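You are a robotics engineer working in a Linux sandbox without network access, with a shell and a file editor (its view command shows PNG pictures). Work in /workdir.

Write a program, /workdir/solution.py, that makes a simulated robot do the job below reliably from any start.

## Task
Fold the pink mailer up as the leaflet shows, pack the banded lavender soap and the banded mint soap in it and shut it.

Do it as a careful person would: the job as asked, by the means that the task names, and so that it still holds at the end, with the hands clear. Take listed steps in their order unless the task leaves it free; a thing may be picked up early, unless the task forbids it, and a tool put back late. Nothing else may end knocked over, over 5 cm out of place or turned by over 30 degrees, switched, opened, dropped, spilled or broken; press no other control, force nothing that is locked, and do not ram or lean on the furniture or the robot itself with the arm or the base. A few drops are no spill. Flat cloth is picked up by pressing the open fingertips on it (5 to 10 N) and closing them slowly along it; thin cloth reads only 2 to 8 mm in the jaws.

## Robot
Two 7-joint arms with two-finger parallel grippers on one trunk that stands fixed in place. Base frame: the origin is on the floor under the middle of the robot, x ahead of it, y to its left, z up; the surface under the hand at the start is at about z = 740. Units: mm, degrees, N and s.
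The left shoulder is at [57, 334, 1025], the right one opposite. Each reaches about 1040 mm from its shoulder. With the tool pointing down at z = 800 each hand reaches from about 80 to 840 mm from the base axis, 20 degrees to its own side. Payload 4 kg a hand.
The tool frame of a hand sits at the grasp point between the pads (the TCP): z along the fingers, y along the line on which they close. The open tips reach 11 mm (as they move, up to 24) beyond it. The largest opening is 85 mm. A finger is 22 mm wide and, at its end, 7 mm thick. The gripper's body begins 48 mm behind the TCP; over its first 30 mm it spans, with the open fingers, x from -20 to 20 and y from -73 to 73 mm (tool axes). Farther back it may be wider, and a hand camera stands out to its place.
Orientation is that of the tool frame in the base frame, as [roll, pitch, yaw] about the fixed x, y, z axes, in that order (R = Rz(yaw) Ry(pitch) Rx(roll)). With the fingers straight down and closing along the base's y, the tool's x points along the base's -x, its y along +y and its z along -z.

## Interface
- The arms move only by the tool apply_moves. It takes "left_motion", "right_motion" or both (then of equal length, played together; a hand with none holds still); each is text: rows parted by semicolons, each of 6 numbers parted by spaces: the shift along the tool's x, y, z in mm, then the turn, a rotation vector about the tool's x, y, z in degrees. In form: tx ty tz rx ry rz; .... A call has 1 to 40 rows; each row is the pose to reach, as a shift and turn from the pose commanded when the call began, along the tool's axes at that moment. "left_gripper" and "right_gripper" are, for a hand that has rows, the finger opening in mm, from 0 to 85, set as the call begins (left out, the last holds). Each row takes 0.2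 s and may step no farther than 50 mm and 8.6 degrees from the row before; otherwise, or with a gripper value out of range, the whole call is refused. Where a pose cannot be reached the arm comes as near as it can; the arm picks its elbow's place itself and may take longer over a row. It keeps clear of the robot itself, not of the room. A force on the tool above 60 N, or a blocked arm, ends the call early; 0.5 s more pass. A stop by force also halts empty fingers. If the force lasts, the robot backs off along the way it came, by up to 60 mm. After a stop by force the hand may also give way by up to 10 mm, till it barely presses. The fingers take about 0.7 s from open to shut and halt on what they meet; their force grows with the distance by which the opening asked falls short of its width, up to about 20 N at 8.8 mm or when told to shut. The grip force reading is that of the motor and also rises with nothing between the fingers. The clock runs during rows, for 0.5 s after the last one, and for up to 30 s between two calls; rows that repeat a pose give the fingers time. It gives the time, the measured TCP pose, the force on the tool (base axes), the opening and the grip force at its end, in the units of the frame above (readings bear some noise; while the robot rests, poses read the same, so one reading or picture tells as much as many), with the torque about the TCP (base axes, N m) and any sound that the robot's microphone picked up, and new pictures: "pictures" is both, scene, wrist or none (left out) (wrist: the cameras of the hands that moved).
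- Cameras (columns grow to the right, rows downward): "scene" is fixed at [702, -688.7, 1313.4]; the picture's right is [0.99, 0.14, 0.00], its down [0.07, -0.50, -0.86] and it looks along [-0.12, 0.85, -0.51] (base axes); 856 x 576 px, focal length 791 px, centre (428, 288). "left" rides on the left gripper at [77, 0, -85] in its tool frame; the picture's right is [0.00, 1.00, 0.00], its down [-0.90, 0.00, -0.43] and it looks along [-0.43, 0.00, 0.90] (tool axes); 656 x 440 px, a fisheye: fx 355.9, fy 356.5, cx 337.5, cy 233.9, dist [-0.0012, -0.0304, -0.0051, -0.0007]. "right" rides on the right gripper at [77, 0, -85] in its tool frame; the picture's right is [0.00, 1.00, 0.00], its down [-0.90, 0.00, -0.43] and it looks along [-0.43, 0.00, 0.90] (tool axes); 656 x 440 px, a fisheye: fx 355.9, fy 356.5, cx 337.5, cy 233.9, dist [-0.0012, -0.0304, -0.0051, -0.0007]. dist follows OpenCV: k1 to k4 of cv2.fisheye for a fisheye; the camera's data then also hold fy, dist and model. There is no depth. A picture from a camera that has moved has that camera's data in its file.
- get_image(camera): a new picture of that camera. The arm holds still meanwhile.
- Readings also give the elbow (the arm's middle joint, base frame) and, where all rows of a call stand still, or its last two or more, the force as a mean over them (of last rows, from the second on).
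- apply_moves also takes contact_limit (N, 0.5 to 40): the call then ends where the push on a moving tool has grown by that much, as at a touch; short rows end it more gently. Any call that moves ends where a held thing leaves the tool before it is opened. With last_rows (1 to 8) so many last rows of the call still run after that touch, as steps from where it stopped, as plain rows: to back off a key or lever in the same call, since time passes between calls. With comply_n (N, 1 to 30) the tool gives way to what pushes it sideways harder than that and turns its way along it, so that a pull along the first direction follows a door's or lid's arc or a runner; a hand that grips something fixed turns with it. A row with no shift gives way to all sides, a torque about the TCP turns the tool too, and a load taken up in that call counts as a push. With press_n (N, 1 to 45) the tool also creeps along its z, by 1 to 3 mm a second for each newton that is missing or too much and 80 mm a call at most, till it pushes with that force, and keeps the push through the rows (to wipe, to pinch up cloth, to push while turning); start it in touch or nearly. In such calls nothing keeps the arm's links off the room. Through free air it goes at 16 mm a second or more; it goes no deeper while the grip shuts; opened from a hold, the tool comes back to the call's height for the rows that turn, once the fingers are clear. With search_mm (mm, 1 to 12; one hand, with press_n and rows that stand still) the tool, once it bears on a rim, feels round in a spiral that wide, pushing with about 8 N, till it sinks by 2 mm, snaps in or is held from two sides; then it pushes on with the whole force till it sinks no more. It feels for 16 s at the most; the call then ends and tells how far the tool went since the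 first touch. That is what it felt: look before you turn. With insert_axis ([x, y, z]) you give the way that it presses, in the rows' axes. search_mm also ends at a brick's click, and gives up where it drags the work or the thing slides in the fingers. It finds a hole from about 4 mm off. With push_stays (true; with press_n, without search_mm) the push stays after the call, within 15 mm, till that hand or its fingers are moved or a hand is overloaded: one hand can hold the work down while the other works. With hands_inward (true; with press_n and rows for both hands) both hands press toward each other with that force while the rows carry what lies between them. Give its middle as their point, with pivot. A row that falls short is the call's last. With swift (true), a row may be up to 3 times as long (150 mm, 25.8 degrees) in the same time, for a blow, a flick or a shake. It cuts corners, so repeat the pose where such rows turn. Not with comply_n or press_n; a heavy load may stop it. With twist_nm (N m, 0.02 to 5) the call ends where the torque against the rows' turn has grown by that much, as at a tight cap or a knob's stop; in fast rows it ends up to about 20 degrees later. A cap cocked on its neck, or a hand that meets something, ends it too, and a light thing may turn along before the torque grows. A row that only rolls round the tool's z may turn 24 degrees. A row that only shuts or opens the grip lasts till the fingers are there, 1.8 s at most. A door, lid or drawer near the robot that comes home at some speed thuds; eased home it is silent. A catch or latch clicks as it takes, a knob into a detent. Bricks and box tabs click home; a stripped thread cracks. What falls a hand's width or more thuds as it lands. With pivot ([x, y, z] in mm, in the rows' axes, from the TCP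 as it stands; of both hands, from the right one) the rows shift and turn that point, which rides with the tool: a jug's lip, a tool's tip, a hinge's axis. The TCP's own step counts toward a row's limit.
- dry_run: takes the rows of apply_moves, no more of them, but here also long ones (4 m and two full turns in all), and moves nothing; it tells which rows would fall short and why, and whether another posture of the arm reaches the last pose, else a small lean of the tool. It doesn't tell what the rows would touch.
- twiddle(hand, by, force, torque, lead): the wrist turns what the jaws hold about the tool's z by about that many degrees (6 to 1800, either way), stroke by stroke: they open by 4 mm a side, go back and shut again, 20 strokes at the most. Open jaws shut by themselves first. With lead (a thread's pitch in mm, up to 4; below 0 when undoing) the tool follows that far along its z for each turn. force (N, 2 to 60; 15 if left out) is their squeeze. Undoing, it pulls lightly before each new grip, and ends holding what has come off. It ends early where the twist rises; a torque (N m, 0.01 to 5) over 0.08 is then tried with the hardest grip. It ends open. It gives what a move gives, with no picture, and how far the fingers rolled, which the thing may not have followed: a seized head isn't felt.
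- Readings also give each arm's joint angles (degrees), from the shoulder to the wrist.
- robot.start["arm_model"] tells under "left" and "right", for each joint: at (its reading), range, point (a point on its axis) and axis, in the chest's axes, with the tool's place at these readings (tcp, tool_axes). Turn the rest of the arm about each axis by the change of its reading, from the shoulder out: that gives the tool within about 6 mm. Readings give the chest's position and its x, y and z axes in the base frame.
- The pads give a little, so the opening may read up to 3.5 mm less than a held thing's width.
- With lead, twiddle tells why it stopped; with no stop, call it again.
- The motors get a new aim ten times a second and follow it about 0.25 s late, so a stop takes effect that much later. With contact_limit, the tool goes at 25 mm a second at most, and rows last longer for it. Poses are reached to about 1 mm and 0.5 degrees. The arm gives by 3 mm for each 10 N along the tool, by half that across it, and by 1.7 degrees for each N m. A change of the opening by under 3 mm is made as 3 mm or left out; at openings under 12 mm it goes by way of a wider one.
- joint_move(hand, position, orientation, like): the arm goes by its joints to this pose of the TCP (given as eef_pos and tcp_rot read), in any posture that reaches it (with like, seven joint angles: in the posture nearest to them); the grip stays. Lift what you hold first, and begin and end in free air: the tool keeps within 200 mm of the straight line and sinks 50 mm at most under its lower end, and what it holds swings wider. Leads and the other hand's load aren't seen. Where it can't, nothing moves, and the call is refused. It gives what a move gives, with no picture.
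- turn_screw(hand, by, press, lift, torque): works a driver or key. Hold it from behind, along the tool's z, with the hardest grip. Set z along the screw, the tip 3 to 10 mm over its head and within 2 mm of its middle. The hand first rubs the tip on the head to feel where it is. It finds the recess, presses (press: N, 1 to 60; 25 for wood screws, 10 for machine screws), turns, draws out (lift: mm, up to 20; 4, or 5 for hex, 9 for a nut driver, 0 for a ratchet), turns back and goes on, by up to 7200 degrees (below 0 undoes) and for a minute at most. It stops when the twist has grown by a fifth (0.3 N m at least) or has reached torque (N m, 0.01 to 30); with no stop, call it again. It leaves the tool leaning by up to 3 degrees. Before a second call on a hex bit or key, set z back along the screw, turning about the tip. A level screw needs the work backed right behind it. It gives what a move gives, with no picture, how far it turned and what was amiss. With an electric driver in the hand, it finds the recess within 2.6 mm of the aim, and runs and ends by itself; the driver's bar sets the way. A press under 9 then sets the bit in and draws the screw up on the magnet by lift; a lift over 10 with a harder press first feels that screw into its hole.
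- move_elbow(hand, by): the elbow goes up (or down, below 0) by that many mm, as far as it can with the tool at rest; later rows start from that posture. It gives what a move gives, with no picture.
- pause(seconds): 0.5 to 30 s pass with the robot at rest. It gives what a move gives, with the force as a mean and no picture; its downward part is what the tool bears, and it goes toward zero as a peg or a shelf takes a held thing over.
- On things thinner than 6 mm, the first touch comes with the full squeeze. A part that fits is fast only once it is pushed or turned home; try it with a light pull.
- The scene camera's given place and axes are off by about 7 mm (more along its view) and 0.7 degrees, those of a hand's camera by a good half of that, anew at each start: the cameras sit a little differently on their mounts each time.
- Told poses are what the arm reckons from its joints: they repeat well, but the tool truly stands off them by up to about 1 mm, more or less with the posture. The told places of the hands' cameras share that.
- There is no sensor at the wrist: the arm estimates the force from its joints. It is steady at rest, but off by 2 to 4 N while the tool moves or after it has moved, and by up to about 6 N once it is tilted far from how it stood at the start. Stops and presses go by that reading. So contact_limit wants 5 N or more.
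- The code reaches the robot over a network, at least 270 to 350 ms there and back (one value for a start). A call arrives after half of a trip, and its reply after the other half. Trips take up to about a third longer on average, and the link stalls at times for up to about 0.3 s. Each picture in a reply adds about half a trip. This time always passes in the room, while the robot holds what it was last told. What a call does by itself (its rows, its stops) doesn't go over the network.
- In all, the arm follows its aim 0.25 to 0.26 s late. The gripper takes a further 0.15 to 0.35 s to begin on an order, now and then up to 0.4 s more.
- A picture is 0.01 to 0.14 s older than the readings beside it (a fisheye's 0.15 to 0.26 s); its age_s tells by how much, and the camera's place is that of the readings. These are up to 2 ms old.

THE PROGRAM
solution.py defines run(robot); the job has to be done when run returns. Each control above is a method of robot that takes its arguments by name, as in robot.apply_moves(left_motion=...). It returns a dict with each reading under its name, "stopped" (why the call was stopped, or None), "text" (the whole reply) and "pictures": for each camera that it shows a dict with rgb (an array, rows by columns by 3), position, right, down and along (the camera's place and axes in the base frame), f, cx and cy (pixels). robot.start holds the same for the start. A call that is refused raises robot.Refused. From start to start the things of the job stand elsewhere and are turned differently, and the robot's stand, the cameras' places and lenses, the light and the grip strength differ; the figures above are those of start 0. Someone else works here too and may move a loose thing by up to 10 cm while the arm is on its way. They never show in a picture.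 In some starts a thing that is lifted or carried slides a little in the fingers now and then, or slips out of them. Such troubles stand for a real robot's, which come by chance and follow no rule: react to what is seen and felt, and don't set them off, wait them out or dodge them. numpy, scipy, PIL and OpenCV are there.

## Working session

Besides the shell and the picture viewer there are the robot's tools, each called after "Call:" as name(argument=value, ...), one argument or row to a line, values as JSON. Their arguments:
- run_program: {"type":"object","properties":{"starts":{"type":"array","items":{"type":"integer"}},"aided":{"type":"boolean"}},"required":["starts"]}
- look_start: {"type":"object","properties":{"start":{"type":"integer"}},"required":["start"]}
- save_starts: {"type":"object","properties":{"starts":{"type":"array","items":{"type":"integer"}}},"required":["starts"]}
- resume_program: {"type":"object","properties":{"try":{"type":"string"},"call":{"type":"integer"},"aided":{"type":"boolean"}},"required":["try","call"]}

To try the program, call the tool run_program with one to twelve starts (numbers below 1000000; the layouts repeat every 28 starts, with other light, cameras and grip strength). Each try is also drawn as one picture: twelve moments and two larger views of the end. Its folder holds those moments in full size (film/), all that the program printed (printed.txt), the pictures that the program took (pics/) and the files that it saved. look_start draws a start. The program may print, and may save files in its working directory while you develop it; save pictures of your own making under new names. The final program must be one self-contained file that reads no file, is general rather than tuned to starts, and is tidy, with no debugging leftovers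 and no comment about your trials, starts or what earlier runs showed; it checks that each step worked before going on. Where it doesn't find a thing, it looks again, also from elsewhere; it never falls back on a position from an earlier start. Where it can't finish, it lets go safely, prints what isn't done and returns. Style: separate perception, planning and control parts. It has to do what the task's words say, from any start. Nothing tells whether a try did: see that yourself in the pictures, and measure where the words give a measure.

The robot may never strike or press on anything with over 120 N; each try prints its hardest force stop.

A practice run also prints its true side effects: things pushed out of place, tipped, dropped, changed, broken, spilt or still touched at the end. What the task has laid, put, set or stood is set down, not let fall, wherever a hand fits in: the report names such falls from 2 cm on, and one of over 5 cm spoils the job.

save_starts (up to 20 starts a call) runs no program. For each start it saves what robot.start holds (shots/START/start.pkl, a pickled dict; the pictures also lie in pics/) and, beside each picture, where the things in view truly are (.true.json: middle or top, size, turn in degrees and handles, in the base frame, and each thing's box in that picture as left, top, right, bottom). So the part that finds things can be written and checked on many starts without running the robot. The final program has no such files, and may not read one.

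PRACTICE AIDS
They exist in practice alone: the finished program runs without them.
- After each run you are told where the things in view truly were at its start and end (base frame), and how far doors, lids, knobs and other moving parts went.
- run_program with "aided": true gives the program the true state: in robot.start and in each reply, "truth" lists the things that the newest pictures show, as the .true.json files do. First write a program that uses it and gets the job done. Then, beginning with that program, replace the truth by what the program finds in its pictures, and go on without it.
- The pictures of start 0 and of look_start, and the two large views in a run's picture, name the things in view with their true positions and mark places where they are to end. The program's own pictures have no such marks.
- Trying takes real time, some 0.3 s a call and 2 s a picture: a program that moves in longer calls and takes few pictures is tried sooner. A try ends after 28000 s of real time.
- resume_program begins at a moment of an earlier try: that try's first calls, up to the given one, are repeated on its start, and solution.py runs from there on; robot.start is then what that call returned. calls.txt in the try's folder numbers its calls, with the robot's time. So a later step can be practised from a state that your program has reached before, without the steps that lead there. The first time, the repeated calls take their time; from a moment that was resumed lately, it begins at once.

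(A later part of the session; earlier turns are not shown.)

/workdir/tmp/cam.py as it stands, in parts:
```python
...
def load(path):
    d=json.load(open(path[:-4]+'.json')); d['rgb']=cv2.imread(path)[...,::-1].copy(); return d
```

Call:
resume_program(
  try="027_start22",
  call=128,
  aided=true,
)

```text
start 22: the program ran to its end; ended at 358 s after 37 calls; force stops 0; side effects: mailer front is still touched; picture: runs/028_start22/film.png
truly, at the start (base frame, mm): pink mailer middle [391.0, 85.0, 741.0], turned -86.0 degrees; banded lavender soap middle [627.0, 276.0, 749.0], turned -74.0 degrees; pink mailer inside top [395.0, 85.0, 743.0], turned -86.0 degrees; banded mint soap middle [683.0, -276.0, 749.0], turned 19.0 degrees; clamp bar middle [357.0, -620.0, 747.0], turned -89.0 degrees; clamp bar middle [292.0, -620.0, 747.0], turned -91.0 degrees; pink mailer left back ear middle [468.0, 200.0, 741.0], turned to 0.0 degrees (shut 90.0, open 0.0); pink mailer left inner wall middle [376.0, 276.0, 741.0], turned to 0.0 degrees (shut 90.0, open 0.0); pink mailer left wall top middle [379.0, 241.0, 741.0], turned to 0.0 degrees (shut 90.0, open 0.0); pink mailer left outer wall middle [382.0, 205.0, 741.0], turned to -0.0 degrees (shut 90.0, open 0.0); pink mailer left lid wing middle [554.0, 199.0, 741.0], turned to 0.0 degrees (shut 90.0, open 0.0); long mould wall middle [485.0, -445.0, 761.0], turned 180.0 degrees; mould base middle [500.0, -620.0, 783.0], turned -90.0 degrees; short mould wall middle [365.0, -337.0, 761.0], turned 180.0 degrees; pink mailer back wall middle [478.0, 92.0, 741.0], turned to -0.0 degrees (shut 90.0, open 0.0); long mould wall middle [485.0, -393.0, 761.0], turned 180.0 degrees
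truly, at the end (base frame, mm): pink mailer middle [510.0, 28.0, 742.0], turned -90.0 degrees; banded lavender soap middle [627.0, 276.0, 749.0], turned -74.0 degrees; pink mailer inside top [514.0, 28.0, 743.0], turned -90.0 degrees; banded mint soap middle [683.0, -276.0, 749.0], turned 19.0 degrees; pink mailer front wall middle [456.0, 28.0, 774.0], turned to 89.8 degrees (shut 90.0, open 0.0); pink mailer right wall top middle [510.0, -57.0, 808.0], turned to 73.4 degrees (shut 90.0, open 0.0); pink mailer left front ear middle [480.0, 114.0, 773.0], turned to 86.2 degrees (shut 90.0, open 0.0); pink mailer right front ear middle [480.0, -57.0, 773.0], turned to 89.5 degrees (shut 90.0, open 0.0); pink mailer right inner wall middle [510.0, -54.0, 776.0], turned to 105.7 degrees (shut 90.0, open 0.0); pink mailer right outer wall middle [510.0, -61.0, 774.0], turned to 89.8 degrees (shut 90.0, open 0.0); pink mailer left outer wall middle [511.0, 137.0, 767.0], turned to 49.8 degrees (shut 90.0, open 0.0); pink mailer left inner wall middle [511.0, 131.0, 814.0], turned to 69.3 degrees (shut 90.0, open 0.0); pink mailer right lid wing middle [576.0, -73.0, 858.0], turned to 1.3 degrees (shut 90.0, open 0.0); pink mailer right back ear middle [544.0, -57.0, 775.0], turned to 89.5 degrees (shut 90.0, open 0.0); pink mailer left back ear middle [545.0, 115.0, 775.0], turned to 83.7 degrees (shut 90.0, open 0.0); pink mailer left wall top middle [511.0, 159.0, 795.0], turned to 31.4 degrees (shut 90.0, open 0.0)
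truly, parts that move: pink mailer left back ear turns from 90 (shut) to 0 (open) degrees: 0 at the start, -20.4 to 146.8 on the way, 83.7 at the end; pink mailer left inner wall turns from 90 (shut) to 0 (open) degrees: 0 at the start, 0 to 123.7 on the way, 69.3 at the end; pink mailer left wall top turns from 90 (shut) to 0 (open) degrees: 0 at the start, -0.9 to 63.7 on the way, 31.4 at the end; pink mailer left outer wall turns from 90 (shut) to 0 (open) degrees: -0 at the start, -0 to 90.5 on the way, 49.8 at the end; pink mailer left lid wing turns from 90 (shut) to 0 (open) degrees: 0 at the start, -0.7 to 0 on the way, -0.7 at the end; pink mailer back wall turns from 90 (shut) to 0 (open) degrees: -0 at the start, -0 to 145.2 on the way, 83.5 at the end; pink mailer right lid wing turns from 90 (shut) to 0 (open) degrees: 0 at the start, 0 to 9.6 on the way, 1.3 at the end; pink mailer lid turns from 90 (shut) to 0 (open) degrees: 3 at the start, -0.3 to 3.1 on the way, 1.3 at the end
*nudge [5] t=307 R e(0.5,0.3,0.4) F(1.9,2.4,2.7) w0 | 510,29,742 y-90 t0 BW=92 FW=90 LBE=88 LFE=86 LIW=69 LOW=50 LWT=31 L=3 RBE=83 RFE=81 RLW=10
rel [7] t=311 R e(-0.8,0.5,-0.2) F(3.6,-0.2,2.6) w0 | 510,29,742 y-90 t0 BW=86 LBE=84 L=1 RLW=1
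pre [11] t=324 R e(2.6,0.5,-0.3) F(2.8,-1.0,1.5) w12 | 510,30,742 y-90 t0 
B [12] t=326 R e(2.2,0.1,-0.2) F(5.4,1.1,2.1) w12 | 510,31,741 y-90 t0 RIW=1 ROW=2 RWT=1
under [14] t=328 R e(0.6,0.2,0.2) F(3.8,1.2,0.7) w12 | 511,31,742 y-90 t0 BW=84 RIW=6 ROW=10 RWT=7
*up [16] t=333 R e(0.1,0.2,-0.2) F(0.9,1.0,4.9) w0 | 511,30,742 y-90 t0 RBE=88 RFE=89 RIW=4 ROW=84 RWT=4
open [18] t=336 R e(-0.0,0.0,-1.0) F(1.1,-0.5,2.1) w44 | 511,30,742 y-90 t0 ROW=85
*90 [20] t=338 R e(0.1,-0.0,0.2) F(1.9,1.5,3.8) w45 | 511,30,741 y-90 t0 RBE=89 RIW=11 ROW=89 RWT=77
*down [22] t=341 R e(0.5,0.2,-0.1) F(-0.7,2.6,2.2) w45 | 511,30,741 y-90 t0 RBE=91 RIW=56 RWT=88
shut [24] t=343 R e(0.8,0.2,0.0) F(2.1,1.4,1.0) w27 | 511,30,741 y-90 t0 RIW=71 RWT=90
  (left the tool)
shut [27] t=346 R e(-0.9,0.1,1.4) F(0.2,1.6,5.3) w17 | 510,28,742 y-90 t0 RBE=90 RIW=96 ROW=90 RWT=75
*shut [29] t=349 R e(0.6,0.6,1.3) F(2.5,1.5,8.6) w10 | 511,28,742 y-90 t0 RIW=111 RWT=69
push [31] t=351 R e(0.5,0.6,5.3) F(4.2,-0.7,16.5) w10 | 511,29,742 y-90 t0 
push [33] t=353 R e(0.5,0.6,8.9) F(5.3,-2.7,23.5) w10 | 511,29,742 y-90 t0 RIW=108 RWT=72
open [35] t=356 R e(0.3,0.8,8.6) F(-1.5,1.7,2.6) w24 | 510,28,742 y-90 t0 RIW=106 RWT=73
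end [37] t=358 R e(-1.2,-0.7,-1.3) F(-0.3,2.7,-0.6) w24 | 510,28,742 y-90 t0
```

```bash
cd /workdir && python3 - <<'E'
import pickle,numpy as np
L=pickle.load(open('/workdir/runs/028_start22/log.pkl','rb'))
for c,r,o in L:
    ex=[l for l in o['text'].split('\n') if not l.startswith(('time_s','left_','right_','chest'))]
    T={t['name']:t for t in o['truth']}
    if o['time_s']>340: print(o['time_s'],ex,[k for k in o if not k.startswith(('left_','right_'))][4:],o['right_grip_width'],o['right_grasp_force'],[T.get('pink mailer right '+n,{}).get('now') for n in('outer wall','wall top','inner wall')])
print(T['pink mailer right inner wall'])
E
tail -16 runs/028_start22/calls.txt | tr '\n' ';'
```

```text
340.7 ["right joints allow a turn about the tool's z of: [190.0, -270.0]"] ['chest position', 'chest axes', 'truth'] 44.8 0.8 [89.0, 88.3, 56.3]
343.2 ["right joints allow a turn about the tool's z of: [190.0, -270.0]"] ['chest position', 'chest axes', 'truth'] 26.6 2.1 [89.2, 89.6, 70.6]
345.4 ["right joints allow a turn about the tool's z of: [200.0, -270.0]", 'stopped in row 3 (right hand): the held thing left the tool; the commanded pose is now the measured one'] ['chest position', 'chest axes', 'stopped in row 3 (right hand)', 'truth'] 18.5 13.6 [89.1, 78.9, 90.3]
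346.4 ["right joints allow a turn about the tool's z of: [200.0, -270.0]"] ['chest position', 'chest axes', 'truth'] 17.0 13.5 [89.8, 75.2, 95.5]
348.9 ["right joints allow a turn about the tool's z of: [200.0, -270.0]"] ['chest position', 'chest axes', 'truth'] 9.6 19.1 [90.3, 69.2, 110.8]
350.8 ["right joints allow a turn about the tool's z of: [200.0, -270.0]"] ['chest position', 'chest axes', 'truth'] 9.6 19.2 [90.3, 69.2, 110.8]
352.8 ["right joints allow a turn about the tool's z of: [200.0, -270.0]"] ['chest position', 'chest axes', 'truth'] 9.6 18.9 [90.3, 71.7, 108.4]
355.6 ["right joints allow a turn about the tool's z of: [200.0, -270.0]"] ['chest position', 'chest axes', 'truth'] 24.4 0.1 [89.8, 73.2, 105.9]
357.5 ["right joints allow a turn about the tool's z of: [190.0, -270.0]"] ['chest position', 'chest axes', 'truth'] 24.4 0.1 [89.8, 73.3, 105.8]
{'name': 'pink mailer right inner wall', 'centre': [510.0, -54.0, 777.0], 'handles': [[510.0, -53.0, 752.0]], 'moves': 'turns', 'axis': [-1.0, 0.0, 0.0], 'pivot': [510.0, -54.0, 809.0], 'now': 105.8, 'shut_open': [90.0, 0.0]}
150 341.1 s get_image;151 343.2 s apply_moves;152 343.5 s get_image;153 345.4 s apply_moves;154 346.4 s apply_moves;155 346.7 s get_image;156 348.9 s apply_moves;157 349.2 s get_image;158 350.8 s apply_moves;159 351.2 s get_image;160 352.8 s apply_moves;161 353.1 s get_image;162 355.6 s apply_moves;163 355.9 s get_image;164 357.5 s apply_moves;165 357.8 s get_image;
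```

```bash
cd /workdir; ls; ls dev; wc -l dev/*.py; cat m; cat dev/xlib.py dev/ylib.py
```

```text
dev
m
mk
pics
runs
shots
solution.py
start0
tmp
e1.py
e2.py
e3.py
e4.py
e5.py
e6.py
e6s.py
kin.py
klib.py
model.py
mont.py
p1.py
sim.py
steps.py
try.py
xlib.py
ylib.py
   18 dev/e1.py
   32 dev/e2.py
   42 dev/e3.py
   16 dev/e4.py
   29 dev/e5.py
    3 dev/e6.py
    3 dev/e6s.py
   19 dev/kin.py
   43 dev/klib.py
    1 dev/model.py
   18 dev/mont.py
   23 dev/p1.py
  179 dev/sim.py
  117 dev/steps.py
   15 dev/try.py
   98 dev/xlib.py
   72 dev/ylib.py
  728 total
#!/bin/bash
# m 'stmt; stmt'  -> solution.py with that main
cd /workdir; printf 'def main(robot):\n    b=Bot(robot)\n    %s\n' "$1" > tmp/main.py; ./mk dev/steps.py tmp/main.py
import numpy as np, time, pickle
from scipy.spatial.transform import Rotation as Rot
np.set_printoptions(precision=1, suppress=True, linewidth=200)
HANDS=('left','right')
def pose(p=(0,0,0),R=np.eye(3)):
    T=np.eye(4); T[:3,:3]=R; T[:3,3]=p; return T
def rot(axis,deg):
    a=np.array({'x':(1,0,0),'y':(0,1,0),'z':(0,0,1)}[axis] if isinstance(axis,str) else axis,float)
    return Rot.from_rotvec(a/np.linalg.norm(a)*np.radians(deg)).as_matrix()
def inv(T): return pose(-T[:3,:3].T@T[:3,3],T[:3,:3].T)
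def rvec(R): return np.degrees(Rot.from_matrix(R).as_rotvec())
def between(A,B,t):
    return pose(A[:3,3]*(1-t)+B[:3,3]*t, A[:3,:3]@Rot.from_rotvec(np.radians(rvec(A[:3,:3].T@B[:3,:3]))*t).as_matrix())
DOWN=np.diag([-1.,1,-1])
def reach(w):
    # fingertip distance beyond the TCP for an opening w
    y=37-(85-w)/2
    return 11+np.sqrt(57.5**2-y*y)-44
LOG=[]
class SystemExit_(Exception): pass
def run(robot):
    try: main(robot)
    except SystemExit_: print('ABORT')

class Bot:
    def __init__(s,robot):
        s.r=robot; s.last=robot.start; s.cmd={h:s.at(h) for h in HANDS}; s.n=0; s.depth=0
        s.grip={h:round(s.last[h+'_grip_width']) for h in HANDS}; s.T={}; s.note(robot.start)
    def note(s,o):
        for t in (o.get('truth') or []): s.T[t['name']]=t
    def at(s,h): return pose(s.last[h+'_eef_pos'],Rot.from_euler('xyz',s.last[h+'_tcp_rot'],degrees=True).as_matrix())
    def go(s,left=None,right=None,lg=None,rg=None,step=40,turn=8,hold=0,**kw):
        P={h:([v] if isinstance(v,np.ndarray) else list(v)) for h,v in (('left',left),('right',right)) if v is not None}
        G={'left':lg,'right':rg}; G={h:None if v==s.grip[h] else v for h,v in G.items()}
        n=max([len(v) for v in P.values()]+[1])
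        for h in HANDS:
            if G[h] is not None and h not in P: P[h]=[s.cmd[h]]*n
        rows={h:[] for h in P}; prev={h:s.cmd[h] for h in P}
        for i in range(n):
            k=1
            for h in P:
                d=inv(prev[h])@P[h][min(i,len(P[h])-1)]
                k=max(k,int(np.ceil(np.linalg.norm(d[:3,3])/step-1e-6)),int(np.ceil(np.linalg.norm(rvec(d[:3,:3]))/turn-1e-6)))
            for h in P:
                B=P[h][min(i,len(P[h])-1)]
                rows[h]+=[between(prev[h],B,(j+1)/k) for j in range(k)]; prev[h]=B
        for h in P: rows[h]+=[prev[h]]*hold
        N=len(rows[h])
        for a in range(0,N,40):
            args=dict(kw)
            if a+40<N: args.pop('pictures',None)
            for h in P:
                I=inv(s.cmd[h]); txt=[]
                for T in rows[h][a:a+40]:
                    d=I@T; txt.append(' '.join('%.3f'%v for v in np.r_[d[:3,3],rvec(d[:3,:3])]))
                args[h+'_motion']='; '.join(txt)
                if G[h] is not None and a==0: args[h+'_gripper']=float(G[h]); s.grip[h]=G[h]
            o=s.r.apply_moves(**args); s.last=o; s.n+=1; s.note(o)
            LOG.append((dict(s.cmd),{h:rows[h][a:a+40] for h in P},{k:v for k,v in o.items() if k!='pictures'}))
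            pickle.dump(LOG,open('log.pkl','wb'))
            if 'out of reach' in o['text']:
                print([l for l in o['text'].split('\n') if 'out of reach' in l or 'joint angles' in l]); raise SystemExit_()
            for h in P: s.cmd[h]=rows[h][min(a+39,N-1)]
            if o['stopped'] and 'left the tool' in o['stopped'] and s.depth<3:
                k=int(o['stopped'].split('row ')[1].split()[0])-1
                for h in P: s.cmd[h]=s.at(h)
                s.depth+=1; print('  (left the tool)')
                o=s.go(**{h:rows[h][a+k:] for h in P},step=step,turn=turn,**kw); s.depth-=1
                return o
            if o['stopped'] or 'press_n' in kw:
                if o['stopped']: print('  STOP',o['stopped'])
                for h in P: s.cmd[h]=s.at(h)
                break
        extra=[l for l in o['text'].split('\n') if not l.startswith(('time_s','stops so far','left_','right_','chest','left joints allow','right joints allow'))]
        if extra: print('  TEXT',extra)
        return o
    def wait(s,t): s.last=s.r.pause(seconds=t); s.n+=1; s.note(s.last)
    def look(s,c='scene'):
        o=s.r.get_image(camera=c); s.note(o); s.n+=1; return o
    def show(s,tag='',M=None,who=HANDS):
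        o=s.last; out='%s [%d] t=%.0f'%(tag,s.n,o['time_s'])
        for h in HANDS:
            e=inv(s.cmd[h])@s.at(h); p=np.array(o[h+'_eef_pos']); F=np.array(o[h+'_force']); e3=s.at(h)[:3,3]-s.cmd[h][:3,3]
            if M is not None: p=(inv(M)@np.r_[p,1])[:3]; F=M[:3,:3].T@F; e3=M[:3,:3].T@e3
            f=lambda v:','.join('%.1f'%x for x in v)
            if h in who: out+=' %s e(%s) F(%s) w%.0f'%(h[0].upper(),f(e3),f(F),o[h+'_grip_width'])
        print(out,'|',s.angles())
    def angles(s):
        m=s.T.get('pink mailer',{})
        new=[t['name'] for t in s.last.get('truth') or []]
        ab=lambda n:''.join(w[0] for w in n.split()[2:]).upper()
        return '%d,%d,%d y%d t%d '%(*m['centre'],m['yaw'],m['tilt'])+' '.join('%s=%.0f%s'%(ab(n),t['now'],'' if n in new else '?') for n,t in sorted(s.T.items()) if 'now' in t and n.startswith('pink') and s.fresh(n,t['now']))
    def fresh(s,n,v):
        s.told=getattr(s,'told',{}); ok=abs(s.told.get(n,0)-v)>=1
        if ok: s.told[n]=v
        return ok
    def frame(s):
        m=s.T['pink mailer']; return pose([m['centre'][0],m['centre'][1],740],rot('z',m['yaw']))
# ---- hand poses in the mailer frame
def swing_twist(R):
    """tool rotation -> (lean rotation vector, heading of the tool's x) with R = lean * Rz(heading-180) * DOWN"""
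    up=-R[:,2]; ax=np.cross([0,0,1],up); n=np.linalg.norm(ax)
    lean=ax/n*np.arctan2(n,up[2]) if n>1e-9 else np.zeros(3)
    x=Rot.from_rotvec(-lean).apply(R[:,0]); return lean,np.degrees(np.arctan2(x[1],x[0]))
def heading(h,R):
    mid=180+(137 if h=='left' else -137)
    return mid+(swing_twist(R)[1]-mid+180)%360-180
def swing(h,A,B,n):
    la,lb=swing_twist(A[:3,:3])[0],swing_twist(B[:3,:3])[0]; a,b=heading(h,A[:3,:3]),heading(h,B[:3,:3])
    return [pose(A[:3,3]+(B[:3,3]-A[:3,3])*t,Rot.from_rotvec(la+(lb-la)*t).as_matrix()@rot('z',a+(b-a)*t-180)@DOWN) for t in np.arange(1,n+1)/n]
def nsteps(h,A,B):
    la,lb=swing_twist(A[:3,:3])[0],swing_twist(B[:3,:3])[0]; a,b=heading(h,A[:3,:3]),heading(h,B[:3,:3])
    return int(np.ceil(max(1,np.linalg.norm(B[:3,3]-A[:3,3])/45,np.hypot(a-b,np.degrees(np.linalg.norm(la-lb)))/7.5)))
def up(T,dz): return pose((0,0,dz))@T
def at_height(T,z): return up(T,max(0,z-T[2,3]))
def tool(p,cam,lean=np.eye(3),w=0,off=(0,0,0)):
    """tool pose with the point off (tool axes, from the middle between the fingertips) at p"""
    return pose(p,lean@rot('z',cam-180)@DOWN)@pose(-np.array(off,float)-(0,0,reach(w)))
def lowest(T,w):
    return min((T@[x,y,reach(w),1])[2] for x in(-11,11) for y in(-w/2-7.5,w/2+7.5))
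def travel0(b,left=None,right=None,lg=None,rg=None,z=860,**kw):
    G={h:v for h,v in(('left',left),('right',right)) if v is not None}
    A={h:at_height(b.cmd[h],z) for h in G}; B={h:at_height(G[h],z) for h in G}
    n=max(nsteps(h,A[h],B[h]) for h in G)
    P={h:[A[h]]+swing(h,A[h],B[h],n)+[G[h]] for h in G}
    if lg is not None or rg is not None:
        b.go(**{h:P[h][:1] for h in G},step=45); P={h:P[h][1:] for h in G}
    return b.go(**P,lg=lg,rg=rg,step=45,**kw)
def true_frame(b):
    loc={'':(0,0),'front wall':(0,-54),'back wall':(0,54),'right outer wall':(88,0),'left outer wall':(-88,0)}
    A=[];B=[]; new={u['name']:u for u in b.last['truth']}
    for n,p in loc.items():
        t=new.get(('pink mailer '+n).strip())
        if t: A.append(p); B.append(t['pivot' if n else 'centre'][:2])
    if len(A)<2: print('  few pivots'); return b.frame()
    A=np.array(A,float);B=np.array(B,float); a=A-A.mean(0); c=B-B.mean(0)
    yaw=np.degrees(np.arctan2((a[:,0]*c[:,1]-a[:,1]*c[:,0]).sum(),(a*c).sum())); R=rot('z',yaw)
    return pose((*(B.mean(0)-R[:2,:2]@A.mean(0)),740),R)
SIDE={'left':-1,'right':1}; OTHER={'left':'right','right':'left'}
def leaning(toward,deg): return rot((-np.sin(np.radians(toward)),np.cos(np.radians(toward)),0),deg)
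def hold_pose(h,x,y,lean=40,w=0,cam=90,toward=None):
    T=tool((x,y,0),cam,leaning(90-90*SIDE[h] if toward is None else toward,lean),w); return up(T,3-lowest(T,w))
def hold(b,M,h,T,force=28):
    d=force/2.8+1.5; A=up(M@T,5); n=int(np.ceil(np.linalg.norm(A[:3,3]-b.cmd[h][:3,3])/25))
    b.go(**{h:[between(b.cmd[h],A,(i+1)/n) for i in range(n)]+[up(M@T,z) for z in(1,-2,-6,-d)]},hold=1)
    miss=force-b.last[h+'_force'][2]
    if miss>5: b.go(**{h:up(b.cmd[h],-min(miss/2.8,8))})
def unhold(b,h,dz=25):
    b.go(**{h:[up(b.cmd[h],10),up(b.cmd[h],dz)]})
class Crease:
    """origin on the crease at table level, X outward along the flat panel"""
    def __init__(s,M,x,y,out,cam_in,w=20):
        s.F=M@pose((x,y,0),rot('z',out)); s.k=1 if cam_in else -1; s.w=w; s.h=w/2+7.5
    def finger(s,X,Z,f=0,up=0,yaw=0,roll=0,pitch=0,Y=0):
        lean=rot('y',pitch)@rot('z',yaw)@rot('x',roll)
        return s.F@tool((X,Y+f*s.h,Z),90+90*s.k,lean,s.w,(11*s.k,s.k*f*s.h,-up))
    def push(s,th,L,up=12,pitch=0,pre=0,Y=0):
        t=np.radians(th); over=th+pitch>90; r=(L-up if over else L)-pre
        return s.finger(r*np.cos(t)+1.5*np.sin(t),1.5+r*np.sin(t)-1.5*np.cos(t),0,0 if over else up,pitch=pitch,Y=Y)
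def pry(b,h,c,L,a=1,pre=6,rise=8,curl=130,yaw=6,rows=2,split=False,dz=-0.5):
    """lift an edge by the friction of one finger and hand it over to the face of the other"""
    roll=lambda z:a*np.degrees(np.arcsin(z/(2*c.h)))
    b.go(**{h:[c.finger(L+8,8,a,yaw=yaw*a),c.finger(L+4,dz,a,yaw=yaw*a),c.finger(L-pre,dz,a,yaw=yaw*a)]},step=6); b.show('pre',b.M,(h,))
    P=[c.finger(L-pre-z*z/curl,z+dz,a,yaw=yaw*a,roll=roll(z)) for z in np.arange(1,rows+1)*rise/rows]
    X=L-pre-rise**2/curl; T=P[-1]
    if split: b.go(**{h:P},turn=8.5); b.show('A',b.M,(h,)); P=[]
    def spin(T,f): p=np.array([X,f*c.h,rise]); return c.F@pose(p,rot('z',-yaw*a))@pose(-p)@inv(c.F)@T
    P.append(spin(T,a)); P.append(spin(P[-1],-a))
    b.go(**{h:P},turn=8.5); b.show('B',b.M,(h,))
    return roll(rise)
```

```bash
cd /workdir; cat dev/klib.py dev/steps.py
```

```text
def rodr(a,t):
    K=np.array([[0,-a[2],a[1]],[a[2],0,-a[0]],[-a[1],a[0],0]]); return np.eye(3)+np.sin(t)*K+(1-np.cos(t))*K@K
class Kin:
    def __init__(s,start,h):
        m=start['arm_model'][h]; C=np.array(start['chest axes']).T; c=np.array(start['chest position'])
        s.at=np.array(m['at']); s.P=np.array(m['point'])@C.T+c; s.A=np.array(m['axis'])@C.T; s.A/=np.linalg.norm(s.A,axis=1)[:,None]
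        s.T=np.eye(4); s.T[:3,3]=C@m['tcp']+c; s.T[:3,:3]=Rot.from_matrix(C@np.array(m['tool_axes']).T).as_matrix()
        s.lo,s.hi=np.array(m['range']).T
    def fk(s,q):
        R=np.eye(3); t=np.zeros(3); P=np.zeros((7,3)); A=np.zeros((7,3))
        for i in range(7):
            P[i]=R@s.P[i]+t; A[i]=R@s.A[i]
            r=rodr(s.A[i],np.radians(q[i]-s.at[i])); t=t+R@(s.P[i]-r@s.P[i]); R=R@r
        T=np.eye(4); T[:3,:3]=R@s.T[:3,:3]; T[:3,3]=R@s.T[:3,3]+t
        return T,P,A
    def solve(s,G,q,upright=False,n=12):
        q=np.array(q,float)
        for i in range(n):
            T,P,A=s.fk(q); J=np.vstack([np.cross(A,T[:3,3]-P).T,A.T*300])
            e=np.r_[G[:3,3]-T[:3,3],np.radians(rvec(G[:3,:3]@T[:3,:3].T))*300]; err=np.linalg.norm(e)
            if upright: J=np.vstack([J,np.eye(7)[2]*300]); e=np.r_[e,-np.radians(q[2])*300]
            if np.linalg.norm(e)<0.05: break
            d=np.degrees(J.T@np.linalg.solve(J@J.T+4*np.eye(len(e)),e)); q+=d/max(1,np.abs(d).max()/25)
        return q,err
    def posture(s,G):
        w=G[:3,3]-310*G[:3,2]-s.P[1]; az=np.degrees(np.arctan2(w[1],w[0]))*s.A[0][2]
        q,err=s.solve(G,[az,35,0,90,0,55,0],True,60); q=(q+180)%360-180
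        alt=(q+[0,0,0,0,180,-2*q[5],180]+180)%360-180
        m=lambda q:np.minimum(q-s.lo,s.hi-q).min()
        return (q if abs(q[4])<110 and m(q)>5 or m(q)>m(alt) else alt),err
def jmove(b,h,T):
    q,err=b.kin[h].posture(T)
    o=b.r.joint_move(hand=h,position=T[:3,3].tolist(),orientation=Rot.from_matrix(T[:3,:3]).as_euler('xyz',degrees=True).tolist(),like=q.tolist())
    b.last=o; b.n+=1; b.note(o); b.cmd[h]=T
    d=np.array(o[h+'_joint angles'])-q
    if err>1 or np.abs(d).max()>8 or o['stopped']: print('  jmove',h,'err',err,'want',q,'got',np.array(o[h+'_joint angles']),o['stopped'])
def travel(b,left=None,right=None,lg=None,rg=None,z=860,order=HANDS,**kw):
    if not hasattr(b,'kin'): b.kin={h:Kin(MODEL if 'arm_model' not in b.r.start else b.r.start,h) for h in HANDS}
    G={h:v for h,v in(('left',left),('right',right)) if v is not None}
    if any(b.cmd[h][2,3]<z-1 for h in G): b.go(**{h:at_height(b.cmd[h],z) for h in G},step=45)
    for h in order:
        if h in G: jmove(b,h,at_height(G[h],z))
    return b.go(**G,lg=lg,rg=rg,step=45,**kw)
def fresh(b,c='scene'):
    b.look(c); b.M=true_frame(b); return b.M
def ang(b,n): return b.T['pink mailer '+n]['now']
def mv(b,h,T,w=None,z=860,**kw): return travel(b,**{h:T,h[0]+'g':w},z=z,**kw)
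def front(b):
    M=b.M; c=Crease(M,35,-54,-90,False); L=64.5; R_=('right',)
    H=hold_pose('left',25,5,45)
    travel(b,left=up(M@H,20),right=c.finger(L+8,20),lg=0,rg=20,pictures='both'); hold(b,M,'left',H,30)
    roll=pry(b,'right',c,L,a=-1,pre=8,rise=8)
    P=[]
    for th,k in((11,.75),(17,.5),(23,.25),(30,0)):
        t=np.radians(th); P.append(c.finger(L*np.cos(t)+1.5*np.sin(t)-8,1.5+L*np.sin(t)-1.5*np.cos(t),1,7,6*k,roll*k))
    b.go(right=P+[c.push(t,L,up=7+5*(t-30)/60,pre=7*(90-t)/60) for t in np.linspace(37,88,8)]+[c.push(t,L) for t in np.linspace(88,30,5)]); b.show('rel',M,R_)
    H=hold_pose('left',-35,25,40); unhold(b,'left'); b.go(left=up(M@H,20)); hold(b,M,'left',H,25)
    b.go(right=[c.push(t,L) for t in np.linspace(30,150,12)],hold=1); b.show('push',M,R_)
    b.go(right=[c.push(t,L) for t in np.linspace(150,65,8)]); b.show('rel',M,R_)
    unhold(b,'left')
def outline(w):
    """points on the edges of the fingers, from the tips back (tool frame)"""
    r=reach(w); d=np.arange(0,100,1.); hy=np.interp(d,[0,37,38,48,75,88],[7.5,7.5,20,31,55-w/4,64-w/2])+w/2; hx=np.interp(d,[0,37,38,70,72],[11,11,14,14,19])
    return np.vstack([np.c_[a*hx,k*hy,r-d] for a in(1,-1) for k in(1,-1)])
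def behind(M,th,v,x,lean,az=0,bend=0,w=0,cam=180,pre=0):
    t=np.radians(th); l=np.radians(th+bend); k=np.array([0,54+65*np.cos(t),1.5+65*np.sin(t)]); n=np.array([0,np.sin(l),-np.cos(l)]); a=np.array([0,np.cos(l),np.sin(l)])
    T=tool(k+(x,0,0)+(v-65)*a,cam,leaning(az,lean),w)
    Q=outline(w)@T[:3,:3].T+T[:3,3]; V=(Q-k)@a+65; Q=Q[Q[:,0]<(71.5 if th<105 else 135)]
    return M@pose(n*(1.5-((Q-k)@n).min()))@T
def back(b,resume=False):
    M=b.M; c=Crease(M,0,243,0,True,12); L=71.5; R_=('right',)
    P=lambda th,v=186,x=60,lean=50,az=0,bend=6:behind(M,th,v,x,lean,az,bend)
    if not resume:
        H=hold_pose('left',10,8,30,cam=180)
        travel(b,left=up(M@H,80),right=c.finger(L+8,20),lg=0,rg=12,order=('right','left')); hold(b,M,'left',H,30); b.show('hold',M)
        roll=pry(b,'right',c,L,a=1,pre=4,rise=7,curl=1e9)
        def under(th,u,pitch,k=0,inw=0):
            t=np.radians(th); r=176; return c.finger(L-inw,r*np.sin(t),-1,u,-6*k,roll*k,pitch,Y=54+r*np.cos(t)-243+c.h)
        b.go(right=[under(th,u,p,k,i) for th,u,p,k,i in((3.5,5,8,.7,4),(5,5,22,.3,3.5),(7,8,37,0,2.5),(10,16,48,0,0))]); b.show('*under',M,R_)
        if ang(b,'back wall')<3: raise SystemExit_()
        b.go(right=[P(t) for t in(12,20,30,40)],rg=0)
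        b.go(right=[P(t) for t in(50,60,70)]); b.look(); b.show('*70',M,R_)
        b.go(right=[P(t) for t in np.linspace(60,25,4)]); b.look(); b.show('rel',M,R_)
        unhold(b,'left',80)
        H=hold_pose('left',-168,0,20,w=70,cam=180)
        b.go(left=[up(M@H,80),up(M@H,20)],lg=70); hold(b,M,'left',H,30); b.show('hold',M)
        b.go(right=[P(t) for t in np.linspace(40,90,6)]+[P(100,183,58,48,15),P(110,175,55,45,28)]); b.look(); b.show('*110',M)
    path=[(110,175,55,45,28,6),(115,140,50,42,32,6),(120,105,45,36,35,4),(126,75,40,28,35,2),(134,55,30,20,30,0),(141,50,10,12,0,0),(150,48,5,10,0,0),(157,48,5,10,0,0)]
    if not resume: b.go(right=[P(*p) for p in path[1:4]])
    b.go(right=[P(*p) for p in path[4:]],hold=1); b.wait(10); b.look(); b.show('*147',M)
    b.go(right=[P(*p) for p in path[::-1]]+[P(100,183,58,48,15)]+[P(t) for t in(90,80,70)]+[M@pose((60,10,10))@inv(M)@P(70)]); b.look(); b.show('rel',M,R_)
    unhold(b,'left')

def against(T,w,p,n,keep=None):
    """T shifted along n till the fingers just touch the plane through p"""
    Q=outline(w)@T[:3,:3].T+T[:3,3]
    if keep: Q=Q[keep(Q)]
    return pose(n*(1.5-((Q-p)@n).min()))@T
def base_hold(b,h,x,y,force=25,lean=20):
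    H=hold_pose(h,x,y,lean,cam=90-120*SIDE[h]); return H
def ears(b,h):
    M=b.M; s=SIDE[h]; out=90-90*s
    def P(t,phi,r=34,v=24,lean=38,az=0):
        th=np.radians(85 if t>0 else 90); f=np.radians(phi); a=np.array([0,t*np.cos(th),np.sin(th)]); n=np.array([0,-t*np.sin(th),np.cos(th)]); x=np.array([s,0,0])
        e=np.cos(f)*x+np.sin(f)*n; m=np.sin(f)*x-np.cos(f)*n; k=np.array([85*s,54*t,1.5])
        T=tool(k+r*e+v*a,out+az*s,leaning(out+az*s,lean))
        return M@against(T,0,k,m,lambda Q:((Q-k)@e<52)&((Q-k)@a<65))
    travel(b,**{h:P(1,-30,lean=42)@pose((0,0,-90)),h[0]+'g':0},z=1030)
    for t,lean in((1,42),(-1,30)):
        A=P(t,-30,lean=lean); path=[P(t,f,lean=np.interp(f,[45,130],[lean,min(lean,32)]),az=np.interp(f,[0,110],[0,-50 if t>0 else 15])) for f in np.linspace(-5,162 if t>0 else 146,14)]
        b.go(**{h:[A@pose((0,0,-75)),A]+path},hold=1); b.show('*ear',M,(h,)); b.wait(4)
        b.go(**{h:path[::-1][1:9]+[path[5]@pose((0,0,-75))]}); b.look(); b.show('rel',M,(h,))
def side(b,h):
    M=b.M; s=SIDE[h]; out=90-90*s; R_=(h,)
    c=Crease(M,88*s,0,out,True,12); L=134; a=s
    travel(b,**{h:c.finger(L+8,20),h[0]+'g':12},z=900)
    roll=pry(b,h,c,L,a=a,pre=4,rise=7,curl=1e9)
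    def under(th,u,pitch,k=0,inw=0):
        t=np.radians(th); return c.finger(L*np.cos(t)-inw,L*np.sin(t),-a,u,-6*k*a,roll*k,pitch)
    b.go(**{h:[under(th,u,p,k,i) for th,u,p,k,i in((4.5,5,8,.7,4),(7,5,20,.3,3.5),(11,8,32,0,3),(17,14,40,0,2))]}); b.look(); b.show('under',M,R_)
    if ang(b,h+' outer wall')<5: raise SystemExit_()
    def P(th,psi,d,lean,cam,w=0,tilt=0,y=0):
        """inner finger on the inner wall, d from the wall top"""
        t=np.radians(th); l=np.radians(th+psi/2); f=np.radians(th+psi); D=lambda q:np.array([s*np.cos(q),0,np.sin(q)])
        k=np.array([88*s,y,1.5])+65.2*D(t)+6.9*D(l); e=D(f); n=D(f-np.pi/2)
        T=tool(k+d*e,90+s*(cam-90),rot('x',tilt)@leaning(out,lean),w,(0,-s*(w/2+3.75),0) if w else (0,0,0))
        Q=outline(w); Q=Q[Q[:,1]*s<0] if w else Q
        Q=Q@T[:3,:3].T+T[:3,3]; Q=Q[(Q-k)@e<63]
        return M@pose(n*(1.5-((Q-k)@n).min()))@T
    b.go(**{h:[P(th,12,d,40,180) for th,d in((22,50),(32,46),(42,42),(52,38),(62,35),(72,33))]+[P(80,12,33,32,180),P(84,12,33,30,135,tilt=8),P(84,12,33,30,90,tilt=15)],h[0]+'g':0}); b.look(); b.show('*up',M,R_)
    w=44
    b.go(**{h:[P(84,12,33,30,90,w*k,15) for k in(.3,.6,.9,1)],h[0]+'g':w}); b.look(); b.show('open',M,R_)
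    b.go(**{h:[P(91,psi,d,25,90,w,15) for psi,d in((15,33),(30,33),(45,32),(60,31),(75,30),(90,30))]}); b.look(); b.show('*90',M,R_)
    def S(z,lean,w,x=89.5): return M@tool((x*s,0,z),90,rot('x',15)@leaning(out,lean),w,(0,s*w/2,0))
    b.go(**{h:[S(42,18,w,91),S(34,9,w),S(26,0,w),S(20,0,w)]}); b.look(); b.show('*down',M,R_)
    for w1 in(28,14,0):
        b.go(**{h:S(20,0,max(w1,10)),h[0]+'g':w1},hold=2); b.look(); b.show('*shut'[w1>0:],M,R_)
    for z in(16,12):
        b.go(**{h:S(z,0,10)},hold=2); b.look(); b.show('push',M,R_)
    b.go(**{h:b.cmd[h],h[0]+'g':24},hold=2); b.look(); b.show('open',M,R_)
    b.go(**{h:b.cmd[h]@pose((0,0,-80))}); b.look(); b.show('end',M,R_)

def pinch_pose(h,y=-54,z=16): s=SIDE[h]; out=90-90*s; return tool((28*s,y,z),out,leaning(out,18),3)
def pinch(b,h,N=None):
    M=b.M; G=pinch_pose(h)
    travel(b,**{h:M@pinch_pose(h,-60)@pose((0,0,-75)),h[0]+'g':34},z=1030)
    b.go(**{h:[M@pinch_pose(h,-59)@pose((0,0,-35)),M@G]},step=20); b.go(**{h:M@G,h[0]+'g':0},hold=3); b.show('grip',M,(h,))
    if N is not None: b.go(**{h:[up(M@G,2),up(N@G,2)]},step=20,turn=4); b.M=M=N
    b.go(**{h:up(M@G,-4)}); b.show('*held',M,(h,))
def unpinch(b,h):
    G=b.M@pinch_pose(h); b.go(**{h:G,h[0]+'g':26},hold=2); b.go(**{h:[G@pose((0,0,-30)),G@pose((0,0,-85))]})
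def park(b,h):
    s=SIDE[h]; travel(b,**{h:tool((420,-s*400,1000),0)},z=980)

def nudge(b,h,th=92):
    M=b.M; s=SIDE[h]; out=90-90*s; z=112
    P=lambda y,x=100:M@tool((x*s,y,z),out,leaning(out,50))
    travel(b,**{h:P(135,170),h[0]+'g':0},z=960); y=54+z/np.tan(np.radians(th))+9
    b.go(**{h:[P(135),P(y+20),P(y)]},step=15,hold=2); b.look(); b.show('*nudge',M,(h,))
    b.go(**{h:[P(100),P(100,190)]}); b.look(); b.show('rel',M,(h,))
```

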